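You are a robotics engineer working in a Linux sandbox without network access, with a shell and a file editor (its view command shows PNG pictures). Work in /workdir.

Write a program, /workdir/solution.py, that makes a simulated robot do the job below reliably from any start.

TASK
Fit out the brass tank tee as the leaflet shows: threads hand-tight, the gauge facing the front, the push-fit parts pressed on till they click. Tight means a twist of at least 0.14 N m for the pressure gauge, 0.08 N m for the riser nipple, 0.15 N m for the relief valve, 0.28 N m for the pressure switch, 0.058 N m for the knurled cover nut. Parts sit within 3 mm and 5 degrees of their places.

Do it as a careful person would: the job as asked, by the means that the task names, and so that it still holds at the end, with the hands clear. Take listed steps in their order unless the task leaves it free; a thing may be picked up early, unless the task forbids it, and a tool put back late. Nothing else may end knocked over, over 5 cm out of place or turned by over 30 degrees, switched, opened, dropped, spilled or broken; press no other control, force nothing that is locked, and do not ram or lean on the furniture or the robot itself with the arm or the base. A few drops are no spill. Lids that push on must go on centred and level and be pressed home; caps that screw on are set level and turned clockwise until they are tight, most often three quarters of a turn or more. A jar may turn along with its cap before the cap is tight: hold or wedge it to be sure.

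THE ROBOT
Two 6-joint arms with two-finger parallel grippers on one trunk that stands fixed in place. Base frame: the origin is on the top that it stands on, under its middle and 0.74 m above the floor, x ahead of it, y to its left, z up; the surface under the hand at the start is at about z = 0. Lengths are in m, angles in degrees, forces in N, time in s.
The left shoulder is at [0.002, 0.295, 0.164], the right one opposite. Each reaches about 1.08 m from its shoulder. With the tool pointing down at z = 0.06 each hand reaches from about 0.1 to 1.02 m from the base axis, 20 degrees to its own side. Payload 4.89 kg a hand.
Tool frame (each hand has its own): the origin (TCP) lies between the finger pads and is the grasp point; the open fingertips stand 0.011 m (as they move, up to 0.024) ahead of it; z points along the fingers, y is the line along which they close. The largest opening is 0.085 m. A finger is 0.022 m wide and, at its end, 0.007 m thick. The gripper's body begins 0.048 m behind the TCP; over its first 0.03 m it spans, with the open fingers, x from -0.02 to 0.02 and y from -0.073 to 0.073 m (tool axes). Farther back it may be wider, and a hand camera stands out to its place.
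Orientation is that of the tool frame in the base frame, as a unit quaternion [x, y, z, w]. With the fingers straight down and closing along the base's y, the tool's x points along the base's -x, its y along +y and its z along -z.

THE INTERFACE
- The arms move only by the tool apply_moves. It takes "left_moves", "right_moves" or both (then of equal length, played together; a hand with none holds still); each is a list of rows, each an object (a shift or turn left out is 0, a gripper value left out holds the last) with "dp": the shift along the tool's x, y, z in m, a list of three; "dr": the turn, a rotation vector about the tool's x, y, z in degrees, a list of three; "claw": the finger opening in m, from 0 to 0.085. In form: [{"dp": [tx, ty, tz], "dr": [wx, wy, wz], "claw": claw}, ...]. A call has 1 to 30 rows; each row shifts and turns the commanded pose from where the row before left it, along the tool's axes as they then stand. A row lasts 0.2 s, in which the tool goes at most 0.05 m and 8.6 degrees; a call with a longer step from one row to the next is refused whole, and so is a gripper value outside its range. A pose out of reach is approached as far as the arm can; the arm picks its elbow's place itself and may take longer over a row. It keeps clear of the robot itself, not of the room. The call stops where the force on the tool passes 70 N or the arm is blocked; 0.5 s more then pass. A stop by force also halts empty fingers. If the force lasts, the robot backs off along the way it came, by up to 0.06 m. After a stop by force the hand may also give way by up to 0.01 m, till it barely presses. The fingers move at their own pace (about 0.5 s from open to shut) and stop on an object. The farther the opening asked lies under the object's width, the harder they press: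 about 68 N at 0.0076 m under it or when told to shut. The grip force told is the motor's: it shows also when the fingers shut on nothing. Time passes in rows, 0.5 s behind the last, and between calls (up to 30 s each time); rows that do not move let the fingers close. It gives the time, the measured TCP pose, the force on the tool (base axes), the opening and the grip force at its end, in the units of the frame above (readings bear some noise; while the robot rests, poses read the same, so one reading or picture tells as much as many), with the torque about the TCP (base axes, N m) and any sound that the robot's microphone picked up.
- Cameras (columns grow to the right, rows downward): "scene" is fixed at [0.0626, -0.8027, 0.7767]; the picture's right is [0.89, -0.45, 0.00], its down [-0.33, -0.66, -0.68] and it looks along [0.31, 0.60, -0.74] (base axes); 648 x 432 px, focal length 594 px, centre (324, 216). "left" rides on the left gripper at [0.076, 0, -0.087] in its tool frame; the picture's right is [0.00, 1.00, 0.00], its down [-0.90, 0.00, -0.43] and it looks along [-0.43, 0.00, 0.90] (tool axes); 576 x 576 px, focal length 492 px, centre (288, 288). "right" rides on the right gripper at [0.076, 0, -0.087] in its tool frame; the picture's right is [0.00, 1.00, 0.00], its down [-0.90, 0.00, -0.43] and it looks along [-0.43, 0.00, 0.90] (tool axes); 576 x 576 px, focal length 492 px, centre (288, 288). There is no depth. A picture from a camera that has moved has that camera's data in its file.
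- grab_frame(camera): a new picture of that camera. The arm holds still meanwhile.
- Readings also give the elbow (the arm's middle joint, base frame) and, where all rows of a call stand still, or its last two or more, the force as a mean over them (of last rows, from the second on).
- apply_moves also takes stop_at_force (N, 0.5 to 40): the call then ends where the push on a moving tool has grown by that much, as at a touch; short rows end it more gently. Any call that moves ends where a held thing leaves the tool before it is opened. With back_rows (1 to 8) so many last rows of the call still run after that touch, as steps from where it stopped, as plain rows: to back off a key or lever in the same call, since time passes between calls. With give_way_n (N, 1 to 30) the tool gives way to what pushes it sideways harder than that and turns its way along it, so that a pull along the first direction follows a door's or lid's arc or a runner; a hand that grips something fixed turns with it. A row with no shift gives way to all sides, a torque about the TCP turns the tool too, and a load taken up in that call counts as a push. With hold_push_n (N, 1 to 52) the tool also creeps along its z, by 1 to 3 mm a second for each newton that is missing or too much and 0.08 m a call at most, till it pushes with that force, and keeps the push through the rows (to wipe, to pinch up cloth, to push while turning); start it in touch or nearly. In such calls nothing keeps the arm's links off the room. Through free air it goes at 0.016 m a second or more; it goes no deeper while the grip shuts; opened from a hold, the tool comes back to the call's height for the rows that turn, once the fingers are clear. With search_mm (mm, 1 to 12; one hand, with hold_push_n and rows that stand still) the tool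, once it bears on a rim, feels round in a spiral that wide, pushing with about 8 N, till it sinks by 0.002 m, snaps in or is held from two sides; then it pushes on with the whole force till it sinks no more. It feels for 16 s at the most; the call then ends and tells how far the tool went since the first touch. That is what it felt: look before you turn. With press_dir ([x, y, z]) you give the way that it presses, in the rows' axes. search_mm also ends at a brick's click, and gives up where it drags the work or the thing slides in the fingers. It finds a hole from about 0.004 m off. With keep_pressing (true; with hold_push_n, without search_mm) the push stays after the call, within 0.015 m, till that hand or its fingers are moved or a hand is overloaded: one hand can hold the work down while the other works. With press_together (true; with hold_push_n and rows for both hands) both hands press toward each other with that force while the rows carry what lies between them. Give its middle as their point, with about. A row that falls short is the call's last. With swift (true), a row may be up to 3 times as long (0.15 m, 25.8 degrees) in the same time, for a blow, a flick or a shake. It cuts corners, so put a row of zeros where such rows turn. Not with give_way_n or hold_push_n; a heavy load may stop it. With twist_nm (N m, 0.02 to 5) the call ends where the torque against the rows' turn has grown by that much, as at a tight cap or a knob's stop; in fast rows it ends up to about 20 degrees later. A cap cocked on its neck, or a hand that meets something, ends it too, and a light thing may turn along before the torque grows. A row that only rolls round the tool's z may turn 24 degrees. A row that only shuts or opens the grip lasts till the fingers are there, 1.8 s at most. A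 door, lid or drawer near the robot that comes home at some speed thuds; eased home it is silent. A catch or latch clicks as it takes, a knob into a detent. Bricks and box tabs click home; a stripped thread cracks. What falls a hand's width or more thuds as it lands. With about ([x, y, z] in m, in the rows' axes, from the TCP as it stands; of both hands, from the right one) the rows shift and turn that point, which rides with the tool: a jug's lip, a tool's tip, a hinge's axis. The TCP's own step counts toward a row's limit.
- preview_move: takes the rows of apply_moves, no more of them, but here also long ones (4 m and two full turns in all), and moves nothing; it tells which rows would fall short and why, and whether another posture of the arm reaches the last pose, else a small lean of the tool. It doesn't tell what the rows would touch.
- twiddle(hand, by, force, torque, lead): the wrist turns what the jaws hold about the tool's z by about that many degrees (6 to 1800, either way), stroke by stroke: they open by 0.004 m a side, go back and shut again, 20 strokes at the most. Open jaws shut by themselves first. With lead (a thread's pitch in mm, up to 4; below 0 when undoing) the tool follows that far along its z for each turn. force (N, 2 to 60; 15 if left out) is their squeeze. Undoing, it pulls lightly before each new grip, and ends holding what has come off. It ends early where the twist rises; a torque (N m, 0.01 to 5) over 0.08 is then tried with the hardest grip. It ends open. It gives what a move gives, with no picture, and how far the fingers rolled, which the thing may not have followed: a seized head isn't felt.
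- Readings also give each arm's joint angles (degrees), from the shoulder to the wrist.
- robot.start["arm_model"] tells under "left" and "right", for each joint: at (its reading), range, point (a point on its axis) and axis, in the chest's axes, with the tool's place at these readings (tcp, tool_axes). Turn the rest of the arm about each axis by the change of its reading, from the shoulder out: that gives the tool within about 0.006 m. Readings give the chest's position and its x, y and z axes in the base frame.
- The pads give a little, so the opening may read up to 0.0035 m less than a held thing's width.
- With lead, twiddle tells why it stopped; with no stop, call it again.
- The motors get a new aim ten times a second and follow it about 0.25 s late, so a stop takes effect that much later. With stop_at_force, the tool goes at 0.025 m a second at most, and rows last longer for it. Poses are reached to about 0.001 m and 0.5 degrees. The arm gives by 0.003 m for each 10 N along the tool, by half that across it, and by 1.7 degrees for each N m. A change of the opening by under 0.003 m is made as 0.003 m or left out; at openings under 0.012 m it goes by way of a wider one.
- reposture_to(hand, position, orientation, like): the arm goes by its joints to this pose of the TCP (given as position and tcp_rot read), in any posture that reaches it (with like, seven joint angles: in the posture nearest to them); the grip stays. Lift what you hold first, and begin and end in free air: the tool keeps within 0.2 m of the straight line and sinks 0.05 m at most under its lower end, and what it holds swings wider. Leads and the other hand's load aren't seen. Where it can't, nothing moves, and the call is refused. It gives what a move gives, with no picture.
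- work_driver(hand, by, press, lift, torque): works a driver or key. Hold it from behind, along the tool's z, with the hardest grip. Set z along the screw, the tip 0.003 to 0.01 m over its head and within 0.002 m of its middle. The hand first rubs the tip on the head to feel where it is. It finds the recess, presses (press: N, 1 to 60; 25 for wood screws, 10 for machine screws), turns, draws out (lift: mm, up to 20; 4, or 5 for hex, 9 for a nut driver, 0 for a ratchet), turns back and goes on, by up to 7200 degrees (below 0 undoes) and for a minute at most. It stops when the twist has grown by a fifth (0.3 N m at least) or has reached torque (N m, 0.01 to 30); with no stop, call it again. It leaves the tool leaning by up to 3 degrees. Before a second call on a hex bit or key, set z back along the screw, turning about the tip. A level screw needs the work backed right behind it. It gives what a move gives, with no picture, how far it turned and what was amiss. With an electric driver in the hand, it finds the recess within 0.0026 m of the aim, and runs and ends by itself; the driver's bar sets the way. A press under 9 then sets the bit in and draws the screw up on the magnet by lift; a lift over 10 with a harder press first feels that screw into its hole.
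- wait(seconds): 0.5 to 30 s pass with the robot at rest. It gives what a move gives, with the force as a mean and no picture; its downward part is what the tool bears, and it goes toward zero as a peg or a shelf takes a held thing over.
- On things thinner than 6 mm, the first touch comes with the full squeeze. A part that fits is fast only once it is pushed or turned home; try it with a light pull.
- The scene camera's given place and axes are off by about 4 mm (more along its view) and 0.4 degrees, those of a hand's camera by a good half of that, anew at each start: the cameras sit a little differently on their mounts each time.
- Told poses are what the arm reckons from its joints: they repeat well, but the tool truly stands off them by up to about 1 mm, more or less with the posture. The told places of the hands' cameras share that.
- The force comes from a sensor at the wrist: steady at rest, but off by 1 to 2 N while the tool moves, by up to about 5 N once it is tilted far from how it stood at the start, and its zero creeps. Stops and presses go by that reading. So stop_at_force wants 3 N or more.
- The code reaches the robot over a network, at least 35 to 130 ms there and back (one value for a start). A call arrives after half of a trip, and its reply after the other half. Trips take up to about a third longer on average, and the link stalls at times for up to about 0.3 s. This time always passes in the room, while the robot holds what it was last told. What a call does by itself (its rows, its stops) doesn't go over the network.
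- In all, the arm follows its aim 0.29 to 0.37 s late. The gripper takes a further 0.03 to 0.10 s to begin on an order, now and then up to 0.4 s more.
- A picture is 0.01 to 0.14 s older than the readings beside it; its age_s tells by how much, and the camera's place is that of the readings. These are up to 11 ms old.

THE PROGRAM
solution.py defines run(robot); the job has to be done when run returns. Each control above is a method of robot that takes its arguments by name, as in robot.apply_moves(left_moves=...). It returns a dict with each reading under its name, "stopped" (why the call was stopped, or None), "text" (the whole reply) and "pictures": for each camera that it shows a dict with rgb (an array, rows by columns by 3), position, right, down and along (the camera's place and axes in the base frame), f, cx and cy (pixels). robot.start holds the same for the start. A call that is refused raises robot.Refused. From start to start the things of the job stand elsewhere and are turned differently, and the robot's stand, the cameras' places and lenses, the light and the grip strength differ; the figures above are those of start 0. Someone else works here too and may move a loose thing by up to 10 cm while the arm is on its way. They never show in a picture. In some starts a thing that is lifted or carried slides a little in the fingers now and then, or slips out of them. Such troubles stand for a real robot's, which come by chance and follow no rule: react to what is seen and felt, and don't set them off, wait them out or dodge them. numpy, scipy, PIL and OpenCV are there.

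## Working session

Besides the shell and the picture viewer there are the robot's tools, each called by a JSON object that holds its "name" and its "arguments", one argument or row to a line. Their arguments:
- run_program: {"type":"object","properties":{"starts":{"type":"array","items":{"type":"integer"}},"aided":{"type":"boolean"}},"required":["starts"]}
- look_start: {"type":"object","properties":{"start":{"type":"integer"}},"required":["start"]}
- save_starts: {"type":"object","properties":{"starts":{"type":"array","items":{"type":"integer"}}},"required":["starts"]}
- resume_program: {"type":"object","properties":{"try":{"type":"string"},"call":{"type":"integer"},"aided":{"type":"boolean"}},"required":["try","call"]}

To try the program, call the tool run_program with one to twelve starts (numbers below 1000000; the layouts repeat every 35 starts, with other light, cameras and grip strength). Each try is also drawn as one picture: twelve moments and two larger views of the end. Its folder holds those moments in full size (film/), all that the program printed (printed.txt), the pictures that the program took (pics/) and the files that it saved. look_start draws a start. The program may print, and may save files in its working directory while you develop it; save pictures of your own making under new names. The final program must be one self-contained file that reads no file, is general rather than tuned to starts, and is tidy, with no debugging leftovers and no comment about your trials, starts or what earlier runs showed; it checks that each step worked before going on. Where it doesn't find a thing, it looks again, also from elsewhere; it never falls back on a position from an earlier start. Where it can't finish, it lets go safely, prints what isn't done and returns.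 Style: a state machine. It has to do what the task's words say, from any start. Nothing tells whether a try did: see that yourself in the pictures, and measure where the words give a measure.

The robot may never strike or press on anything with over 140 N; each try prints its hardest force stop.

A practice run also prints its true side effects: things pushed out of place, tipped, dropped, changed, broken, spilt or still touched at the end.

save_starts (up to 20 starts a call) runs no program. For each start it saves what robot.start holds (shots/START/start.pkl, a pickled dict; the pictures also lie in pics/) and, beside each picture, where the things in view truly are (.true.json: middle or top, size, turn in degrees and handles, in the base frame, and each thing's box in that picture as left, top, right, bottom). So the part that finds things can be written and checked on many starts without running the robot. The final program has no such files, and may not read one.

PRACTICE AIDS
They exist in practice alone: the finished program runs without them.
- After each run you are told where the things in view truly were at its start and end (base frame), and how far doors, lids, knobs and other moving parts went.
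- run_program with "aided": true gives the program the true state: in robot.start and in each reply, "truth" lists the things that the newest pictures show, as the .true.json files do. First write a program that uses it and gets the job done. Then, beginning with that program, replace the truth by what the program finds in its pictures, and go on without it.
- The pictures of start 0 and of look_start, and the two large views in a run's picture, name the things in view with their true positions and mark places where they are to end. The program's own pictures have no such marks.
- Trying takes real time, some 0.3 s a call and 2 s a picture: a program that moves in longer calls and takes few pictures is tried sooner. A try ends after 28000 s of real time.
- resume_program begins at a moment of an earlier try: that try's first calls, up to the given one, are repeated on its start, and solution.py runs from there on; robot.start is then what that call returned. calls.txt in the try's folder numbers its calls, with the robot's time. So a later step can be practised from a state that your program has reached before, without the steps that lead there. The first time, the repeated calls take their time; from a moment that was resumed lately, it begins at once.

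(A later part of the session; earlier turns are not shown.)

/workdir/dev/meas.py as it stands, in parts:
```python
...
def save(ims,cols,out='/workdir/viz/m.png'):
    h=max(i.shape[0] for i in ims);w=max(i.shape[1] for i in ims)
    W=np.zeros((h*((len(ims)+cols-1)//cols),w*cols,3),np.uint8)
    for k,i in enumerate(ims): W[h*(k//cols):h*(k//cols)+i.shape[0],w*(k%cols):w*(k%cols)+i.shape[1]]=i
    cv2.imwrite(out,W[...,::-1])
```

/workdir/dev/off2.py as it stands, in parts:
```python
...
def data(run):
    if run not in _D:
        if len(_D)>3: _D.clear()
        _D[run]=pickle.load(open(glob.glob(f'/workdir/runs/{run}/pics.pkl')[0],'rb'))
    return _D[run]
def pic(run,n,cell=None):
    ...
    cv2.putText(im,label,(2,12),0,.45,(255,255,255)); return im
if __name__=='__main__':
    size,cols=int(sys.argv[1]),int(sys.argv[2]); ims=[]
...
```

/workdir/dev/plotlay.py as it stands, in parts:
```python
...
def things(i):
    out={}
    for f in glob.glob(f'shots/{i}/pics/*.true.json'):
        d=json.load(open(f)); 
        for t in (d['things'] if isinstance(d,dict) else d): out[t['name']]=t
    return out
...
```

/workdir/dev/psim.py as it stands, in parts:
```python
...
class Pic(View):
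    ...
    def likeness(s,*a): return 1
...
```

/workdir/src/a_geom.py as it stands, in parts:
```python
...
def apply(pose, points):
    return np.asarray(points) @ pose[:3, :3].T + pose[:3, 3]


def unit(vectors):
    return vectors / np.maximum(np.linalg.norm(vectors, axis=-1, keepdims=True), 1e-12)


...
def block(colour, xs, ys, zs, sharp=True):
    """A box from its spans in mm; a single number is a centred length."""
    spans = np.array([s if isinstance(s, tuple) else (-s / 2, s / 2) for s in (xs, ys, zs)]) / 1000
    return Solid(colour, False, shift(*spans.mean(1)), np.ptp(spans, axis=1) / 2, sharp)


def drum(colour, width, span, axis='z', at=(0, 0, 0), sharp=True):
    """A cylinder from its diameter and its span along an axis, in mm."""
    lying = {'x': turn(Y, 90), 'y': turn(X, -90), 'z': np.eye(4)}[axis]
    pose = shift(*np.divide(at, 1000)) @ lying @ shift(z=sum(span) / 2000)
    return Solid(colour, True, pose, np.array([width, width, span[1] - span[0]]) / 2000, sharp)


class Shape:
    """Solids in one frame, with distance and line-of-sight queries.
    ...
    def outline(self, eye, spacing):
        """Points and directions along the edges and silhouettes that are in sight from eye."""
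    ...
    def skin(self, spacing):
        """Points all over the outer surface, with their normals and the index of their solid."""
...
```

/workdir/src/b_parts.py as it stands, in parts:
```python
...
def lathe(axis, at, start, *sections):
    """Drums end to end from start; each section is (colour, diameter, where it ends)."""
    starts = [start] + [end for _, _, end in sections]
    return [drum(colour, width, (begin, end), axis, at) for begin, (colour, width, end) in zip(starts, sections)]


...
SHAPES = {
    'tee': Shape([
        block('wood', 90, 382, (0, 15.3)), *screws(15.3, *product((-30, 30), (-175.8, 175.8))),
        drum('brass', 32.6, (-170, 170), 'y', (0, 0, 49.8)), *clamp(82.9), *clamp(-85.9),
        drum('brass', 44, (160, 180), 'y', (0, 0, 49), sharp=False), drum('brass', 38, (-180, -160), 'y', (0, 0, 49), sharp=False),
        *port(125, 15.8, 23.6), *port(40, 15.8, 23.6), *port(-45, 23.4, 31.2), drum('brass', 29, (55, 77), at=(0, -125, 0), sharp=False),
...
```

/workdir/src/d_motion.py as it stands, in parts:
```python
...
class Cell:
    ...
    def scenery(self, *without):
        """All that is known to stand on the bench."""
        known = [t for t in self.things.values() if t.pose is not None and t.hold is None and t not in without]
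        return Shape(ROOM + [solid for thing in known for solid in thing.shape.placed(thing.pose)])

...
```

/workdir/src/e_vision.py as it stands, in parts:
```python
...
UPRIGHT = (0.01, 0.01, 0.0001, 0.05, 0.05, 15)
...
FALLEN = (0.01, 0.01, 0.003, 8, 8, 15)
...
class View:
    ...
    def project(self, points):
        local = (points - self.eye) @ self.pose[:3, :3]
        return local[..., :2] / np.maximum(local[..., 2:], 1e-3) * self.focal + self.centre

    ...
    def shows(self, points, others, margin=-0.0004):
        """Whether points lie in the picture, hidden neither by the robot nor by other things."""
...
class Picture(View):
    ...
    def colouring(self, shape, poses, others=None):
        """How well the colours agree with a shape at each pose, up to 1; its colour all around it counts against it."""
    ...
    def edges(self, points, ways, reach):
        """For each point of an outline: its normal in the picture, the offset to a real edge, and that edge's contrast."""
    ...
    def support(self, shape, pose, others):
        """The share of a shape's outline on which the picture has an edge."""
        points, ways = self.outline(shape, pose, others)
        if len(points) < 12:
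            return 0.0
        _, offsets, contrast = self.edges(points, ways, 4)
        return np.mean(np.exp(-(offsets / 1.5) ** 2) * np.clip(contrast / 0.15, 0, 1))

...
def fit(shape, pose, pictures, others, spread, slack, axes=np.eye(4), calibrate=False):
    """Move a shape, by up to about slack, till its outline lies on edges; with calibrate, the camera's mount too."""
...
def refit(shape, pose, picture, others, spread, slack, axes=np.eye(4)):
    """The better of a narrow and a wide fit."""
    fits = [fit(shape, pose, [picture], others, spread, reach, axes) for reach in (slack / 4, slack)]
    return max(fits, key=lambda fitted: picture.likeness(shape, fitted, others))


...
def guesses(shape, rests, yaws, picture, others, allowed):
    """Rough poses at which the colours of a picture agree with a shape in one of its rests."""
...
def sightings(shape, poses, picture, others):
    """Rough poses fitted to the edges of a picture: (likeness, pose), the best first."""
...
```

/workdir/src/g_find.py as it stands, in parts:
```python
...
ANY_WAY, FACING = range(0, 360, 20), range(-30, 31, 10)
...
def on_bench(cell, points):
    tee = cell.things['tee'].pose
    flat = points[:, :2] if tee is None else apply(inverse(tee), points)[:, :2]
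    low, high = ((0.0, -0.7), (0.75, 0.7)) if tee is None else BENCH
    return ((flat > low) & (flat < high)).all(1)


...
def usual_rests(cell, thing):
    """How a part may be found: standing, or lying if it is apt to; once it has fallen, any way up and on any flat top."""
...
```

View /workdir/viz/m.png

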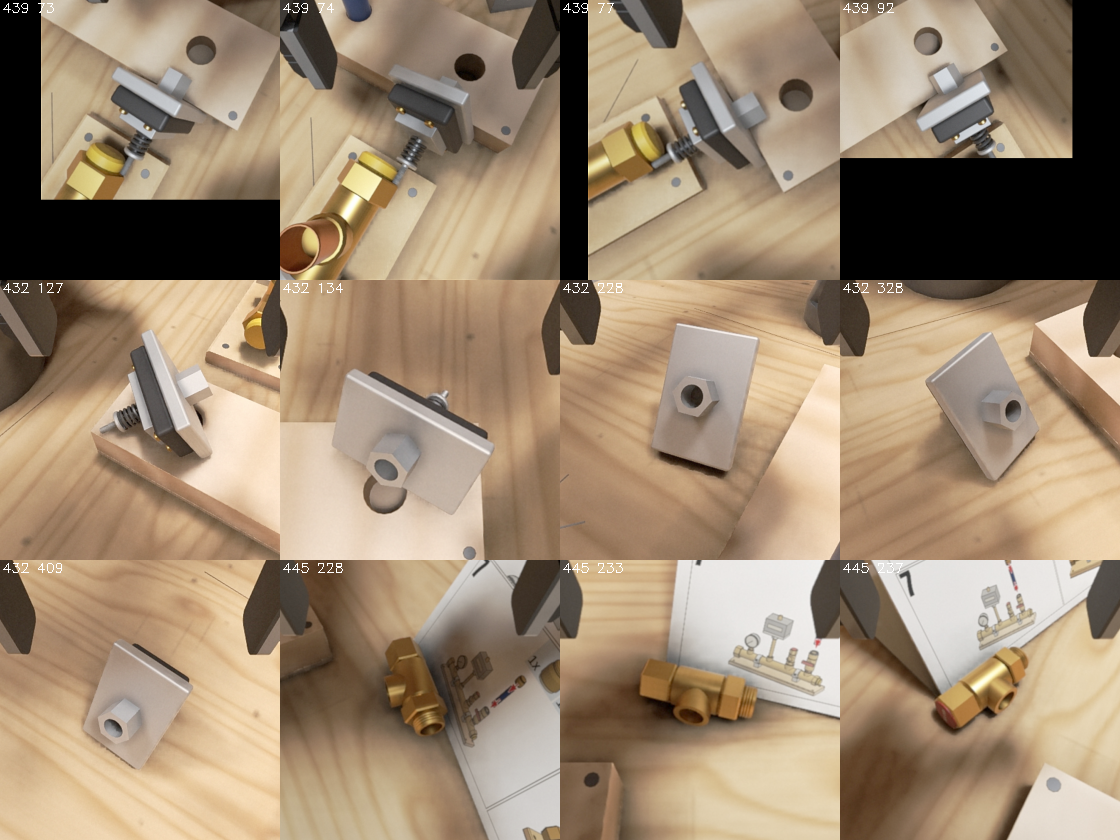

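```bash
cd /workdir/dev; cat > f1.py <<'E'
from off2 import *
# f1.py RUN part npose lo hi : how the true pose (stored at picture npose) fares in pictures lo..hi
run,name=sys.argv[1:3]; npose,lo,hi=map(int,sys.argv[3:6])
true=data(run)['pics'][npose]['things'][name][0]
for n in range(lo,hi+1):
    cell,P=pic(run,n); t=cell.things[name]; t.fell=true[:3,3]; O=cell.scenery(t); S=t.shape
    vis=P.shows(apply(true,S.skin(S.size/12)[0]),O).mean()
    if vis<.5: continue
    f=fit(S,true,[P],O,FALLEN,.004); t0=time.time()
    g=guesses(S,usual_rests(cell,t),ANY_WAY,P,O,lambda p:on_bench(cell,p)); t1=time.time()
    def dist(p): return KDTree(apply(f,S.skin(S.size/20)[0])).query(apply(p,S.skin(S.size/12)[0]))[0].mean()*1000
    s=sightings(S,g,P,O)
    print(n,f'd{np.linalg.norm(P.eye-true[:3,3]):.2f} vis{vis:.1f} true L{P.likeness(S,f,O):.2f} s{P.support(S,f,O):.2f} c{P.colouring(S,f[None],O)[0]:.2f} | guesses',len(g),f'{min(map(dist,g),default=-1):.0f}mm {t1-t0:.0f}s |',[f'{l:.2f}/{dist(p):.0f}' for l,p in s[:3]],flush=True)
E
(python3 f1.py 049_start432 switch 229 135 175 > o1.txt & (python3 f1.py 049_start445 relief 229 150 228; echo; python3 f1.py 049_start422 switch 153 60 152) > o2.txt; wait); cat o1.txt; echo; cat o2.txt; sed -n '/^DROP relief/,$p' ../runs/049_start445/log.txt | grep -m3 "see"
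```

```text
135 d0.23 vis1.0 true L0.46 s0.57 c0.57 | guesses 6 3mm 1s | ['0.44/3', '0.43/3', '0.14/12']
136 d0.21 vis1.0 true L0.37 s0.56 c0.29 | guesses 14 4mm 1s | ['0.34/3', '0.33/3', '0.25/96']
137 d0.21 vis1.0 true L0.18 s0.50 c-0.09 | guesses 13 119mm 1s | ['0.34/249', '0.33/249', '0.28/255']
139 d0.47 vis1.0 true L0.35 s0.65 c0.12 | guesses 14 3mm 1s | ['0.42/3', '0.41/3', '0.31/83']
140 d0.21 vis1.0 true L0.40 s0.52 c0.49 | guesses 14 3mm 1s | ['0.36/3', '0.36/4', '0.09/74']
141 d0.21 vis1.0 true L0.20 s0.49 c-0.05 | guesses 13 118mm 1s | ['0.38/247', '0.36/247', '0.30/255']
143 d0.29 vis1.0 true L0.24 s0.59 c-0.04 | guesses 8 123mm 1s | ['0.05/158', '0.05/154', '0.02/123']
145 d0.29 vis1.0 true L0.20 s0.61 c-0.13 | guesses 6 15mm 0s | ['0.14/14', '0.10/36', '0.04/146']
146 d0.40 vis1.0 true L0.59 s0.66 c0.75 | guesses 13 4mm 2s | ['0.55/3', '0.52/3', '0.48/72']
147 d0.20 vis1.0 true L0.18 s0.58 c-0.31 | guesses 14 229mm 1s | ['0.41/249', '0.38/247', '0.36/245']
149 d0.27 vis1.0 true L0.20 s0.60 c-0.14 | guesses 6 105mm 1s | ['0.20/100', '0.01/114']
153 d0.20 vis0.6 true L0.26 s0.55 c0.03 | guesses 6 7mm 1s | ['0.17/9', '0.17/9', '0.15/11']
154 d0.46 vis1.0 true L0.37 s0.67 c0.13 | guesses 14 3mm 1s | ['0.37/3', '0.35/3', '0.18/206']
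157 d0.25 vis0.7 true L0.48 s0.73 c0.29 | guesses 14 10mm 1s | ['0.23/8', '0.18/79', '0.16/11']
158 d0.44 vis1.0 true L0.46 s0.66 c0.36 | guesses 14 7mm 2s | ['0.39/18', '0.33/8', '0.22/12']
159 d0.22 vis1.0 true L0.43 s0.57 c0.47 | guesses 14 3mm 1s | ['0.44/3', '0.42/3', '0.24/51']
160 d0.21 vis1.0 true L0.35 s0.50 c0.37 | guesses 14 4mm 1s | ['0.34/3', '0.33/3', '0.14/11']
161 d0.21 vis1.0 true L0.18 s0.53 c-0.10 | guesses 13 116mm 1s | ['0.41/250', '0.37/245', '0.36/245']
163 d0.21 vis1.0 true L0.31 s0.59 c0.09 | guesses 14 3mm 1s | ['0.38/64', '0.32/84', '0.29/3']
164 d0.29 vis1.0 true L0.21 s0.61 c-0.22 | guesses 10 98mm 1s | ['0.26/99', '0.18/140', '0.17/140']
167 d0.62 vis0.8 true L0.34 s0.68 c0.06 | guesses 12 5mm 1s | ['0.28/4', '0.23/6', '0.17/340']

150 d0.51 vis0.7 true L0.03 s0.25 c-0.87 | guesses 0 -1mm 1s | []
152 d0.53 vis0.7 true L0.01 s0.16 c-0.98 | guesses 8 110mm 1s | ['0.27/112', '0.22/167', '0.20/173']
159 d0.42 vis0.8 true L0.01 s0.15 c-0.95 | guesses 10 114mm 1s | ['0.38/112', '0.37/121', '0.37/121']
175 d0.37 vis0.7 true L0.03 s0.21 c-0.97 | guesses 11 106mm 1s | ['0.41/109', '0.19/188', '0.17/169']
199 d0.35 vis0.8 true L0.01 s0.15 c-0.94 | guesses 12 58mm 1s | ['0.45/85', '0.42/65', '0.42/79']
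200 d0.40 vis0.8 true L0.02 s0.20 c-0.92 | guesses 0 -1mm 0s | []
205 d0.29 vis0.7 true L0.01 s0.10 c-0.92 | guesses 10 69mm 1s | ['0.27/96', '0.27/94', '0.21/92']
206 d0.34 vis0.8 true L0.01 s0.15 c-0.97 | guesses 14 48mm 1s | ['0.26/56', '0.23/57', '0.23/58']
217 d0.38 vis0.8 true L0.02 s0.17 c-0.90 | guesses 8 83mm 1s | ['0.35/88', '0.34/96', '0.34/97']
218 d0.43 vis0.8 true L0.03 s0.22 c-0.85 | guesses 0 -1mm 0s | []
222 d0.43 vis0.7 true L0.02 s0.20 c-0.98 | guesses 2 205mm 1s | []
223 d0.35 vis0.7 true L0.02 s0.17 c-0.95 | guesses 8 109mm 1s | ['0.39/107', '0.12/182', '0.09/133']
224 d0.29 vis0.6 true L0.02 s0.17 c-0.76 | guesses 8 91mm 1s | ['0.32/108', '0.21/124', '0.17/89']
225 d0.35 vis0.7 true L0.58 s0.77 c0.46 | guesses 8 3mm 1s | ['0.47/6', '0.47/2', '0.47/2']
226 d0.25 vis0.7 true L0.55 s0.72 c0.48 | guesses 10 2mm 1s | ['0.52/2', '0.46/2', '0.44/4']
227 d0.22 vis0.7 true L0.61 s0.79 c0.50 | guesses 8 2mm 0s | ['0.60/1', '0.60/2', '0.45/6']
228 d0.20 vis0.7 true L0.52 s0.63 c0.61 | guesses 8 3mm 1s | ['0.50/3', '0.49/3', '0.46/7']

63 d0.35 vis0.9 true L0.01 s0.14 c-1.00 | guesses 8 261mm 1s | ['0.19/261', '0.15/268', '0.12/277']
64 d0.36 vis0.7 true L0.01 s0.15 c-0.90 | guesses 8 165mm 0s | ['0.08/175', '0.08/175', '0.08/174']
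68 d0.52 vis1.0 true L0.51 s0.63 c0.57 | guesses 13 3mm 1s | ['0.51/2', '0.28/15', '0.27/15']
69 d0.20 vis1.0 true L0.40 s0.56 c0.40 | guesses 6 3mm 1s | ['0.42/3', '0.27/3', '0.05/8']
70 d0.22 vis1.0 true L0.50 s0.55 c0.76 | guesses 10 5mm 1s | ['0.36/3', '0.35/10', '0.29/10']
71 d0.20 vis1.0 true L0.33 s0.53 c0.23 | guesses 8 3mm 1s | ['0.31/3', '0.13/10', '0.12/8']
72 d0.22 vis1.0 true L0.52 s0.59 c0.69 | guesses 6 3mm 1s | ['0.52/2', '0.52/2', '0.19/9']
73 d0.20 vis1.0 true L0.35 s0.59 c0.19 | guesses 14 4mm 1s | ['0.36/3', '0.08/15', '0.03/154']
74 d0.21 vis1.0 true L0.37 s0.58 c0.26 | guesses 9 3mm 1s | ['0.36/3', '0.15/189', '0.07/13']
75 d0.21 vis1.0 true L0.41 s0.59 c0.37 | guesses 6 3mm 1s | ['0.39/3', '0.37/3', '0.20/8']
76 d0.20 vis1.0 true L0.35 s0.55 c0.26 | guesses 8 4mm 1s | ['0.29/3', '0.27/3', '0.05/273']
77 d0.21 vis1.0 true L0.42 s0.59 c0.40 | guesses 6 4mm 1s | ['0.38/3', '0.38/3', '0.17/9']
78 d0.23 vis1.0 true L0.49 s0.56 c0.73 | guesses 6 3mm 1s | ['0.56/10', '0.55/10', '0.50/4']
81 d0.88 vis1.0 true L0.44 s0.63 c0.37 | guesses 14 4mm 1s | ['0.47/3', '0.47/3', '0.36/11']
82 d0.21 vis1.0 true L0.40 s0.57 c0.36 | guesses 6 3mm 1s | ['0.38/3', '0.36/3', '0.20/8']
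83 d0.20 vis1.0 true L0.37 s0.61 c0.21 | guesses 12 4mm 1s | ['0.37/3', '0.21/158', '0.17/10']
84 d0.19 vis1.0 true L0.16 s0.54 c-0.29 | guesses 6 11mm 1s | ['0.10/18', '0.09/22', '0.07/18']
85 d0.20 vis1.0 true L0.17 s0.56 c-0.38 | guesses 0 -1mm 1s | []
89 d0.46 vis1.0 true L0.23 s0.60 c-0.07 | guesses 14 12mm 2s | ['0.40/218', '0.26/144', '0.24/203']
90 d0.56 vis0.9 true L0.45 s0.62 c0.41 | guesses 13 189mm 1s | ['0.30/191', '0.18/232', '0.14/189']
92 d0.67 vis1.0 true L0.51 s0.63 c0.59 | guesses 14 3mm 2s | ['0.50/3', '0.48/3', '0.42/654']
97 d0.61 vis1.0 true L0.51 s0.64 c0.54 | guesses 14 3mm 2s | ['0.50/3', '0.48/3', '0.47/543']
109 d0.64 vis1.0 true L0.53 s0.65 c0.57 | guesses 14 4mm 2s | ['0.50/3', '0.38/12', '0.37/531']
112 d0.46 vis1.0 true L0.46 s0.63 c0.41 | guesses 14 3mm 2s | ['0.50/3', '0.23/21', '0.22/209']
114 d0.43 vis1.0 true L0.41 s0.58 c0.37 | guesses 10 3mm 2s | ['0.41/2', '0.37/2', '0.22/11']
115 d0.71 vis1.0 true L0.48 s0.63 c0.47 | guesses 14 4mm 2s | ['0.50/3', '0.47/3', '0.37/517']
119 d0.41 vis1.0 true L0.41 s0.57 c0.40 | guesses 8 3mm 2s | ['0.42/3', '0.41/2', '0.21/9']
121 d0.70 vis1.0 true L0.48 s0.63 c0.47 | guesses 14 3mm 2s | ['0.49/3', '0.47/3', '0.38/631']
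127 d0.46 vis1.0 true L0.37 s0.65 c0.15 | guesses 10 4mm 1s | ['0.38/3', '0.35/3', '0.27/129']
129 d0.49 vis1.0 true L0.63 s0.68 c0.83 | guesses 8 3mm 1s | ['0.63/2', '0.63/3', '0.29/17']
130 d0.21 vis1.0 true L0.27 s0.57 c0.04 | guesses 6 3mm 1s | ['0.32/2', '0.27/2', '0.09/11']
131 d0.22 vis1.0 true L0.49 s0.55 c0.77 | guesses 8 5mm 1s | ['0.35/3', '0.33/10', '0.33/10']
132 d0.21 vis1.0 true L0.38 s0.59 c0.26 | guesses 6 4mm 1s | ['0.36/3', '0.14/10', '0.13/12']
133 d0.19 vis1.0 true L0.16 s0.54 c-0.38 | guesses 12 18mm 1s | ['0.17/190', '0.08/21', '0.07/114']
134 d0.19 vis1.0 true L0.17 s0.56 c-0.41 | guesses 12 19mm 1s | ['0.19/172', '0.08/114', '0.08/18']
139 d0.51 vis1.0 true L0.44 s0.61 c0.41 | guesses 14 12mm 2s | ['0.47/251', '0.40/232', '0.36/183']
143 d0.21 vis1.0 true L0.14 s0.50 c-0.30 | guesses 6 10mm 1s | ['0.07/18', '0.07/19', '0.06/22']
144 d0.49 vis1.0 true L0.43 s0.63 c0.32 | guesses 12 3mm 1s | ['0.43/2', '0.10/221', '0.09/13']
145 d0.89 vis1.0 true L0.23 s0.65 c-0.16 | guesses 14 10mm 1s | ['0.27/19', '0.25/18', '0.25/51']
146 d0.50 vis1.0 true L0.48 s0.65 c0.43 | guesses 12 3mm 1s | ['0.48/2', '0.46/2', '0.18/13']
148 d0.70 vis1.0 true L0.50 s0.63 c0.53 | guesses 14 3mm 1s | ['0.50/3', '0.49/3', '0.35/520']
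150 d0.23 vis1.0 true L0.50 s0.59 c0.64 | guesses 11 3mm 1s | ['0.42/3', '0.39/3', '0.05/141']
151 d0.23 vis1.0 true L0.50 s0.53 c0.84 | guesses 14 3mm 1s | ['0.67/9', '0.67/9', '0.59/3']
152 d0.20 vis1.0 true L0.39 s0.53 c0.43 | guesses 6 3mm 1s | ['0.39/2', '0.37/3', '0.06/9']
    see relief 225 ['0.47 [508 181]', '0.47 [518 180]', '0.47 [519 179]'] 8.1s
    see relief 226 ['0.51 [504 106]', '0.46 [519 179]', '0.43 [513 177]'] 4.4s
    see relief 227 ['0.60 [503 105]', '0.60 [504 105]', '0.55 [502 105]'] 4.9s
```

```bash
cd /workdir/dev; cat > m6.py <<'E'
from off2 import *
def draw(P,S,pose,O,size=400,label=''):
    uv=P.project(apply(pose,S.corners)); c=(uv.min(0)+uv.max(0))/2; h=np.ptp(uv,axis=0).max()/2*1.1+6
    k=-size/2/h; M=np.array([[k,0,size/2-k*c[0]],[0,k,size/2-k*c[1]]]); im=cv2.warpAffine((255*(P.image/255)**.7).astype(np.uint8),M,(size,size),flags=cv2.INTER_CUBIC)
    pts,ways=P.outline(S,pose,O); _,off,con=P.edges(pts,ways,4); mt=np.exp(-(off/1.5)**2)*np.clip(con/.15,0,1)
    for u,g in zip(P.project(pts)@M[:,:2].T+M[:,2],mt):
        if 0<=u.min() and u.max()<size-2: im[int(u[1]):int(u[1])+2,int(u[0]):int(u[0])+2]=(0,255,0) if g>.5 else (255,0,0)
    cv2.putText(im,f'{label} {mt.mean():.2f}',(2,12),0,.45,(255,255,255)); return im
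if __name__=='__main__':
  ims=[]
  for run,npose,ns in (('049_start422',153,(69,70,71,84)),('049_start432',229,(135,137))):
    true=data(run)['pics'][npose]['things']['switch'][0]
    for n in ns:
        cell,P=pic(run,n); t=cell.things['switch']; O=cell.scenery(t); ims.append(draw(P,t.shape,fit(t.shape,true,[P],O,FALLEN,.004),O,label=str(n)))
  save(ims,3)
E
python3 m6.py
```

```text
(no output)
```

View /workdir/viz/m.png

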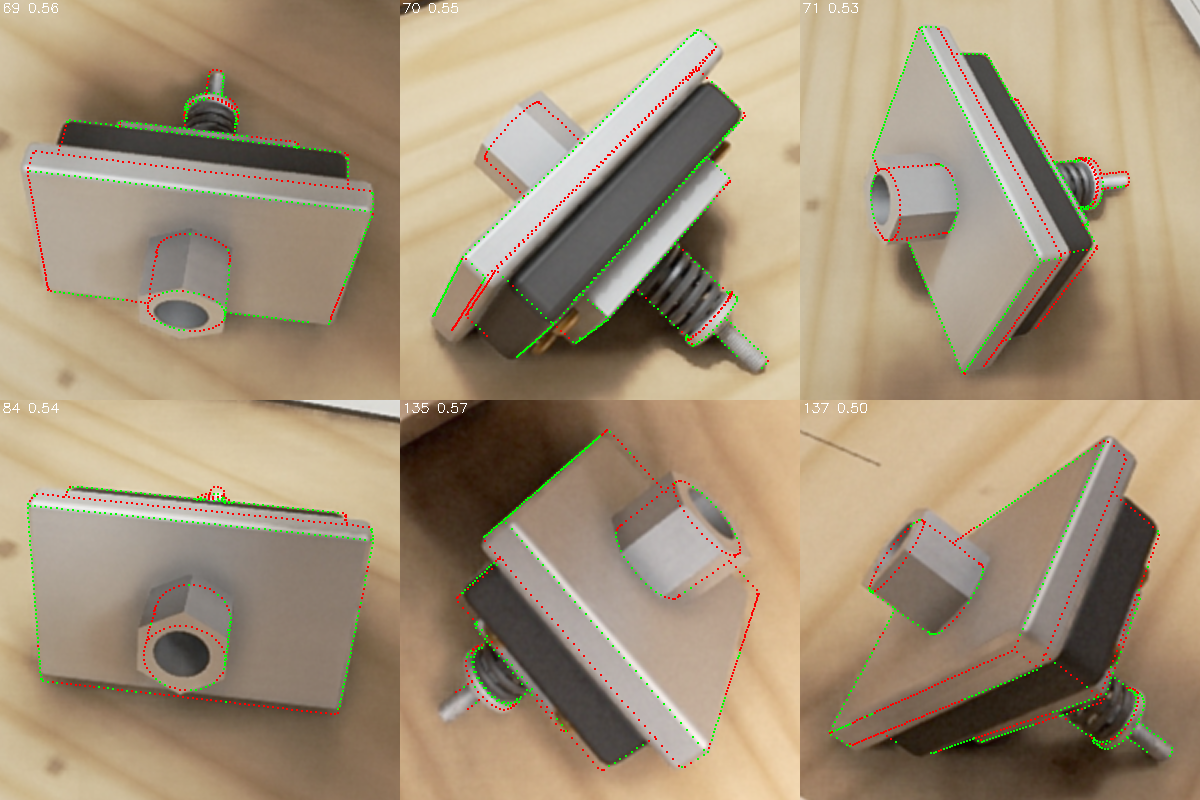

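```bash
cd /workdir/dev; cat > o3.py <<'E'
from off2 import *
from m6 import draw
C=[]
for run,npose,ns in (('049_start422',153,(69,70,71,72,78,84)),('049_start432',229,(135,136,137))):
    true=data(run)['pics'][npose]['things']['switch'][0]
    for n in ns:
        cell,P=pic(run,n); C.append([P,true,cell.scenery(cell.things['switch']),FALLEN])
for run in ('048_start384','048_start390','048_start403'):
    for n,p in enumerate(data(run)['pics']):
        if p['state'] and p['state'][1]=='switch' and p['state'][0] in('pick','check'):
            cell,P=pic(run,n); C.append([P,cell.things['switch'].pose,cell.scenery(cell.things['switch']),UPRIGHT])
V=dict(fx=56.5,fy=84,f0=15.5,f1=23.6,dx=44.5,dy=74.8,d1=40.6,px=29.6,py=50,p1=49.2,sd=23,bore=13,sp=15.4,s1=69,wd=16.8,w1=71,st=4.9,top=87.5,z0=0)
def mk(v):
    g=types.SimpleNamespace(**v)
    return Shape([block('grey',g.fx,g.fy,(g.f0,g.f1)),block('dark',g.dx,g.dy,(g.f1,g.d1)),block('grey',g.px,g.py,(g.d1,g.p1)),drum('grey',g.sd,(g.z0,g.f0)),drum('shade',g.bore,(g.z0-.1,g.z0)),
        *lathe('z',(0,0,0),g.p1,('dark',g.sp,g.s1),('grey',g.wd,g.w1),('grey',g.st,g.top))])
def ev(S):
    t=0
    for P,pose,O,_ in C:
        pts,ways=P.outline(S,pose,O); _,off,con=P.edges(pts,ways,6); t+=np.mean(np.exp(-(off/2.2)**2)*np.clip(con/.15,0,1))
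    return t/len(C)
def refit_all(S):
    for c in C: c[1]=fit(S,c[1],[c[0]],c[2],c[3],.003)
S=SHAPES['switch']; refit_all(S); print('old',np.round([P.support(S,p,O) for P,p,O,_ in C],2))
for step in (1.2,.8,.8,.4,.3):
    refit_all(mk(V)); best=ev(mk(V))
    for k in V:
        if k=='z0': continue
        for s in (step,-step):
            v={**V,k:V[k]+s}
            if v['w1']-v['s1']<1: continue
            e=ev(mk(v))
            if e>best: best,V=e,v; break
    print(round(best,3),{k:round(x,1) for k,x in V.items()},flush=True)
S=mk(V); refit_all(S); print('new',np.round([P.support(S,p,O) for P,p,O,_ in C],2))
save([draw(P,S,p,O,300) for P,p,O,_ in [C[i] for i in (0,1,2,6,8,9,10,11)]],4)
E
timeout 570 python3 o3.py
```

```text
old [0.57 0.55 0.53 0.59 0.52 0.61 0.57 0.56 0.5  0.66 0.52 0.65 0.68 0.6  0.58 0.64 0.63 0.67 0.59 0.59 0.5  0.67]
0.666 {'fx': 56.5, 'fy': 84, 'f0': 15.5, 'f1': 24.8, 'dx': 44.5, 'dy': 73.6, 'd1': 40.6, 'px': 29.6, 'py': 50, 'p1': 49.2, 'sd': 23, 'bore': 13, 'sp': 15.4, 's1': 67.8, 'wd': 16.8, 'w1': 71, 'st': 4.9, 'top': 86.3, 'z0': 0}
0.705 {'fx': 56.5, 'fy': 84, 'f0': 15.5, 'f1': 24.8, 'dx': 44.5, 'dy': 73.6, 'd1': 40.6, 'px': 29.6, 'py': 50, 'p1': 49.2, 'sd': 23, 'bore': 13.8, 'sp': 15.4, 's1': 67.8, 'wd': 16.0, 'w1': 71, 'st': 4.9, 'top': 86.3, 'z0': 0}
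0.708 {'fx': 56.5, 'fy': 84, 'f0': 15.5, 'f1': 24.8, 'dx': 44.5, 'dy': 73.6, 'd1': 40.6, 'px': 29.6, 'py': 50, 'p1': 49.2, 'sd': 23, 'bore': 13.8, 'sp': 15.4, 's1': 67.8, 'wd': 16.0, 'w1': 71, 'st': 4.9, 'top': 86.3, 'z0': 0}
0.722 {'fx': 56.5, 'fy': 84, 'f0': 15.5, 'f1': 24.8, 'dx': 44.9, 'dy': 73.6, 'd1': 40.2, 'px': 30.0, 'py': 49.6, 'p1': 48.8, 'sd': 23.4, 'bore': 13.8, 'sp': 15.8, 's1': 67.8, 'wd': 15.6, 'w1': 71, 'st': 4.9, 'top': 86.7, 'z0': 0}
0.727 {'fx': 56.5, 'fy': 84.3, 'f0': 15.5, 'f1': 24.8, 'dx': 44.9, 'dy': 73.6, 'd1': 40.2, 'px': 30.0, 'py': 49.9, 'p1': 48.5, 'sd': 23.7, 'bore': 13.8, 'sp': 15.5, 's1': 67.8, 'wd': 15.6, 'w1': 71, 'st': 4.9, 'top': 86.4, 'z0': 0}
new [0.58 0.67 0.58 0.55 0.52 0.73 0.61 0.63 0.63 0.79 0.8  0.75 0.76 0.71 0.67 0.7  0.7  0.76 0.68 0.65 0.7  0.75]
```

View /workdir/viz/m.png

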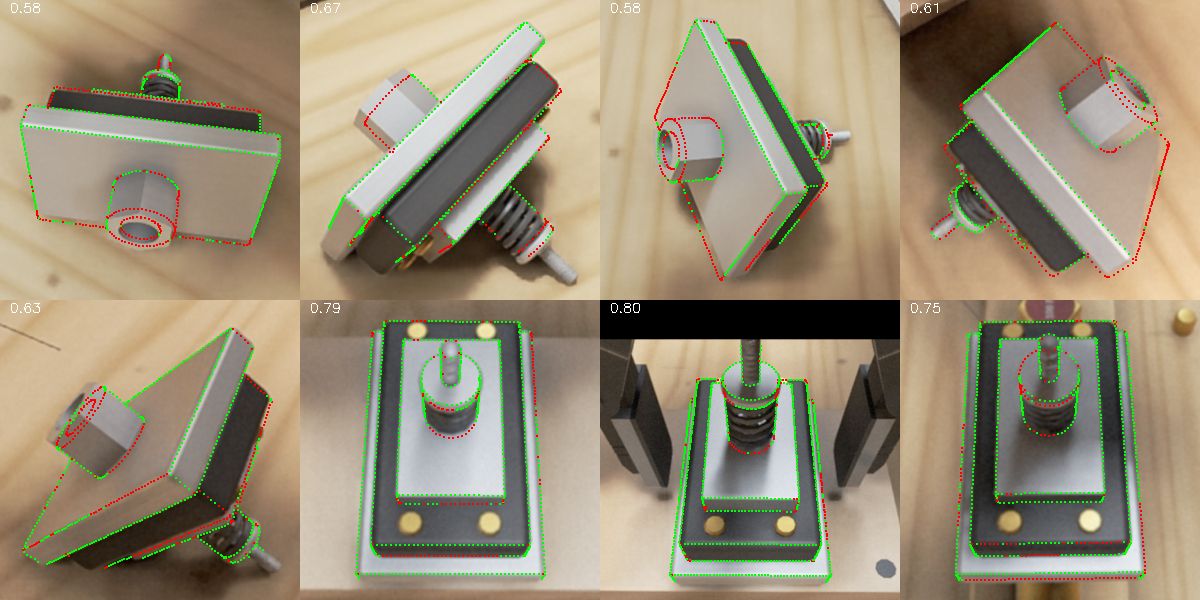

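```bash
cd /workdir/dev; cat > o4.py <<'E'
from off2 import *
def mk(d,z0=0):
    return Shape([block('grey',56.5,84.2,(15.5+d,24.8+d)),block('dark',44.9,73.6,(24.8+d,40.2+d)),block('grey',30,49.9,(40.2+d,48.5+d)),drum('grey',23.5,(z0,15.5+d)),drum('shade',13.8,(z0-.1,z0)),
        *lathe('z',(0,0,0),48.5+d,('dark',15.5,68+d),('grey',16,71+d),('grey',4.9,86.4+d))])
M={'old':SHAPES['switch'],'d0':mk(0),'d.8':mk(.8),'d1.6':mk(1.6),'d2.4':mk(2.4)}; R={k:[] for k in M}
for d in sorted(glob.glob('/workdir/runs/04[78]*/pics.pkl')):
    run=d.split('/')[-2]
    try: D=data(run)
    except Exception: continue
    for n,p in enumerate(D['pics']):
        if p['state'] and p['state'][1]=='switch' and p['state'][0] in('pick','check') and 'switch' in p['known'] and p['known']['switch']['tilt']<1:
            cell,P=pic(run,n); t=cell.things['switch']; O=cell.scenery(t); c=np.array(p['known']['switch']['centre'])
            if t.pose[2,2]<.99: continue
            away=unit((c-P.eye)[:2])
            for k,S in M.items():
                f=refit(S,t.pose,P,O,UPRIGHT,.006); R[k].append(((f[:2,3]-c[:2])@away*1000,P.support(S,f,O),P.likeness(S,f,O)))
for k,v in R.items(): print(k,len(v),np.mean(v,0).round(2),np.std(v,0).round(2),np.min(v,0).round(2))
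E
timeout 570 python3 o4.py; grep -h -A3 "^tighten switch" ../runs/048*/log.txt | grep twist | cut -c1-110 | head -8
```

```text
old 67 [0.76 0.61 0.5 ] [0.71 0.07 0.08] [-0.56  0.43  0.27]
d0 67 [0.89 0.73 0.6 ] [0.54 0.07 0.1 ] [-0.28  0.44  0.31]
d.8 67 [0.57 0.7  0.58] [0.58 0.07 0.1 ] [-0.62  0.44  0.3 ]
d1.6 67 [0.27 0.63 0.52] [0.65 0.1  0.1 ] [-0.95  0.44  0.3 ]
d2.4 67 [-0.07  0.58  0.48] [0.59 0.09 0.08] [-1.39  0.38  0.28]
    . r {'twist_nm': 0.34} p[0.3168, -0.0113, 0.2168] r109.8 F[0.5, -9.9, 4.1] M0.09 w0.0458  
    . r {'twist_nm': 0.34} p[0.316, -0.0111, 0.2167] r142.6 F[0.2, -12.4, 2.5] M0.06 w0.0458  
    . r {'twist_nm': 0.34} p[0.316, -0.0111, 0.2167] r144.9 F[-3.0, -11.1, 2.8] M0.08 w0.0458  
    . l {'twist_nm': 0.34} p[0.2661, -0.06, 0.2176] r-16.3 F[-4.0, -1.5, 2.2] M0.07 w0.046  
    . l {'twist_nm': 0.34} p[0.2662, -0.0601, 0.2175] r-49.0 F[-4.4, -0.9, 2.3] M0.06 w0.046  
    . l {'twist_nm': 0.34} p[0.2662, -0.0602, 0.2175] r-51.0 F[-3.9, -0.7, 2.3] M0.08 w0.046  
    . r {'twist_nm': 0.34} p[0.2663, -0.1602, 0.2179] r95.7 F[-0.8, -2.1, 5.8] M0.1 w0.046  
    . r {'twist_nm': 0.34} p[0.2662, -0.1602, 0.2178] r128.4 F[-0.6, -1.3, 6.0] M0.1 w0.046  
```

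```bash
cd /workdir/dev; cat psim.py | cut -c1-220
```

```text
"""Planning-only stand-in: kinematics and truth, no contact, no pictures.  psim.py layouts... | r<seed>..."""
import sys; sys.argv,ARGS=sys.argv[:1],sys.argv[1:]
from off2 import *
import json, traceback
NAMES={'switch cover':'cover','knurled cover nut':'nut','push-fit ball valve':'valve','push-fit end cap':'cap','leaflet':'leaflet','blue pipe stub':'pipe'}
def layout(i):
    T={}
    for f in glob.glob(f'/workdir/shots/{i}/pics/*.true.json'):
        for t in json.load(open(f))['things']:
            if t['name'] in NAMES: T[NAMES[t['name']]]=t
    p=T['pipe']['centre']; tee=shift(round((p[0]-.411)/.05)*.05+.3165,round((p[1]+.29)/.05)*.05); W={'tee':tee}
    for r,(c,slots) in RACKS.items():
        W[r]=tee@shift(.03,.29 if 'left' in r else -.29)
        for k,s in slots.items(): W[k]=W[r]@s
    for k in('cover','nut','cap'):
        if k in T: W[k]=shift(*T[k]['centre'][:2])@turn(Z,T[k]['yaw']+90)
    t=T.get('leaflet'); W['leaflet']=shift(t['centre'][0]-.007,t['centre'][1]+.004)@turn(Z,t['yaw']+90) if t else tee@shift(.23)
    if 'valve' in T:
        t=T['valve']; rest=min(SHAPES['valve'].rests,key=lambda r:np.linalg.norm(r[2,:3]-[-.25,.97,0])); r=turn(Z,t['yaw']+90-heading(rest))@rest
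        W['valve']=shift(*(t['centre'][:2]-apply(r,SHAPES['valve'].middle)[:2]))@r
    return W
def scatter(W,k,rng,rest=None,near=None,gap=.02):
    others=Shape(ROOM[1:]+[s for n,p in W.items() if n!=k for s in SHAPES[n].placed(p)]); sh=SHAPES[k]
    while True:
        xy=rng.uniform([0,-.7],[.57,.51]) if near is None else near+rng.normal(size=2)*.08
        p=shift(*xy)@turn(Z,rng.uniform(0,360))@(sh.rests[0] if rest is None else rest)
        if others.distances(apply(p,sh.corners)).min()>gap and xy[0]>-.02: W[k]=p; return
class Fake:
    class Refused(Exception): pass
    def __init__(s,i,W):
        s.start=pickle.load(open(f'/workdir/shots/{i}/start.pkl','rb')); s.r={**s.start,'text':'','stopped':None}; s.W=W; s.worst=(1,); s.arms=(999,); s.jump=(0,); s.job=None
        s.A={h:Arm(s.start['arm_model'][h],np.array(s.start['chest position'])) for h in('left','right')}; s.P={}
        for h in s.A:
            s.P[h]=shift(*s.r[h+'_position']); s.P[h][:3,:3]=Rotation.from_quat(s.r[h+'_tcp_rot']).as_matrix()
    def put(s,h):
        old=JOINT_RANGE.copy(); JOINT_RANGE[0]-=8; JOINT_RANGE[1]+=8; q=s.A[h].solve(s.P[h])[0]; JOINT_RANGE[:]=old
        assert not np.isnan(q).any(),'unreachable'
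        s.jump=max(s.jump,(round(np.abs(q-s.A[h].joints(s.r[h+'_joint angles'])).max()),s.job and s.job.now)) if s.job and s.job.now!='look_around' else s.jump
        s.r[h+'_joint angles']=s.A[h].reading(q).tolist(); s.r[h+'_position']=s.P[h][:3,3].tolist(); s.r[h+'_tcp_rot']=Rotation.from_matrix(s.P[h][:3,:3]).as_quat().tolist(); return q
    def reposture_to(s,hand,position,like,orientation):
        s.P[hand]=shift(*position); s.P[hand][:3,:3]=Rotation.from_quat(orientation).as_matrix(); s.put(hand); return dict(s.r)
    def apply_moves(s,**k):
        for h in s.A:
            Q=[]; rows=k.get(h+'_moves') or []
            for r in rows:
                dp,dr=np.array(r.get('dp',[0,0,0.])),np.array(r.get('dr',[0,0,0.]))
                if np.linalg.norm(dp)>.05 or np.linalg.norm(dr)>(24 if np.abs(dr[:2]).max()<1e-3 else 8.6): raise s.Refused(f'long row {dp} {dr}')
                s.P[h]=s.P[h]@shift(*dp)@turn(dr,1); s.r['t']+=.2
                if 'claw' in r: s.r[h+'_grip_width']=r['claw']
                elif r: Q.append(s.put(h))
            if Q and s.job:
                hand=next(x for x in s.job.cell.hands if x.name==h); me=s.job.steps and s.job.step.part
                O=Shape(ROOM+[x for n,p in s.W.items() if not(n==me and s.job.plan) for x in SHAPES[n].placed(p)]); c,r=hand.balls(Q); c,r=c[:,8:],r[8:]
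                d=O.distances(c.reshape(-1,3)).min(0).reshape(len(Q),-1)-r
                c2,r2=hand.other.balls(hand.other.joints); s.arms=min(s.arms,(round((np.linalg.norm(c[:,:,None]-c2[0],axis=3)-r[:,None]-r2).min()*1000),s.job.now,me)) if s.job.now!='look_around' else s.arms
                w=np.unravel_index(d.argmin(),d.shape); s.worst=min(s.worst,(round(d.min(),4),s.job.now,me,h,int(w[1])+8,c[w].round(2).tolist()))
        s.r['t']+=.5; return dict(s.r)
class Pic(View):
    def __init__(s,hand,data=None): super().__init__(hand,hand.joints)
    def likeness(s,*a): return 1
    confirms=likeness
def f_locate(cell,thing,rests,yaws=None,shape=None,album=None,distances=None,likely=()):
    shape=shape or thing.shape; pose=cell.robot.W[thing.name]; pts=apply(pose,shape.skin(shape.size/7)[0])
    close=m.look(cell,pts[pts[:,2]>.004],np.clip(1.15*shape.size,.22,.6),cell.scenery(thing)); thing.pose=pose
    if close is None: raise Setback(f'no look at {thing.name}')
    thing.sure=True; thing.seen=close; return True
m.Picture,m.locate,m.track,m.refit=Pic,f_locate,lambda *a:0,lambda sh,p,*a:p
m.fit_in_hand=lambda sh,hold,pic,o:pic.hand.measured@hold
m.fit_heading=m.fit_label=m.fit=lambda sh,p,*a:p; Pic.support=lambda *a:1
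m.calibrate=lambda hand:hand.cell.things['tee'].pose
LOGS=[]; m.print=lambda t:LOGS.append(t)
class J(Job):
    def take(s,hold,width): s.hand.grip(width); s.thing.hold,s.hand.load=hold,s.thing
    def let_go(s,pose): super().let_go(pose); s.cell.robot.W[s.step.part]=pose
    def lower(s): s.hand.line(s.plan.goal@inverse(s.thing.hold)); s.hand.clicked=True
    def start_thread(s): s.lower(); s.turn_part(14,2,1); s.regrip(s.held[:2,3],1); s.turn_part(ROLL_END-s.hand.joints[5],8,1); s.regrip(s.held[:2,3],1); s.turn_part(s.lag%(s.step.repeat or 1)+.1,8,1); return s.release
    def shove(s): LOGS.append(f'[{s.step.part} {s.hand.name[0]} shove {(s.plan.goal-s.thing.pose)[:2,3].round(2)}]'); r=super().shove(); s.cell.robot.W[s.step.part]=s.plan.goal; return r
    def pick(s):
        lean=round(np.degrees(np.arccos(-(s.thing.pose@s.plan.grip)[2,2].clip(-1,1))))
        if lean or not s.plan.final: LOGS.append(f"[{s.step.part} {s.hand.name[0]}{'' if s.plan.final else ' move'} {lean}]")
        return super().pick()
    def run(s):
        state=s.look_around; s.slow=(0,)
        while state:
            s.now=state.__name__; t=time.time()
            try: state=state()
            except Setback as e:
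                LOGS.append(f'{s.step.part}/{s.now}: {e}'); s.tries[s.step.part]+=1
                if os.environ.get('HALT'): raise
                state=s.recover if s.tries[s.step.part]<m.PATIENCE+3 else s.finish
            if s.now!='look_around': s.slow=max(s.slow,(round(time.time()-t),s.now))
m.PATIENCE=5
def play(i,W):
    LOGS.clear(); r=Fake(i,W); t=time.time(); r.job=job=J(r); globals()['JOB']=job
    try: job.run()
    except AssertionError as e: LOGS.append(f'{job.now} {job.step.part} {e}')
    out=[l for k,l in enumerate(LOGS) if l not in LOGS[:k] and not l.startswith('All')]
    return f"t{r.r['t']:.0f} cpu{time.time()-t:.0f}"+(f' slow{job.slow}' if job.slow[0]>6 else '')+(f' gap{r.worst}' if r.worst[0]<-.0005 and r.worst[1]!='look_around' else '')+(f' arms{r.arms}' if r.arms[0]<27 else '')+
def world(a):
    rng=np.random.default_rng(int(a.lstrip('r'))); i=int(a.lstrip('r'))%35; W=layout(i)
    for k in('cover','nut','cap','valve'):
        if k not in W or a[0]=='r': scatter(W,k,rng,SHAPES[k].rests[1] if k=='valve' else None,gap=.04)
    return i,W
if __name__=='__main__':
    for a in ARGS: print(a,play(*world(a)),flush=True)
```

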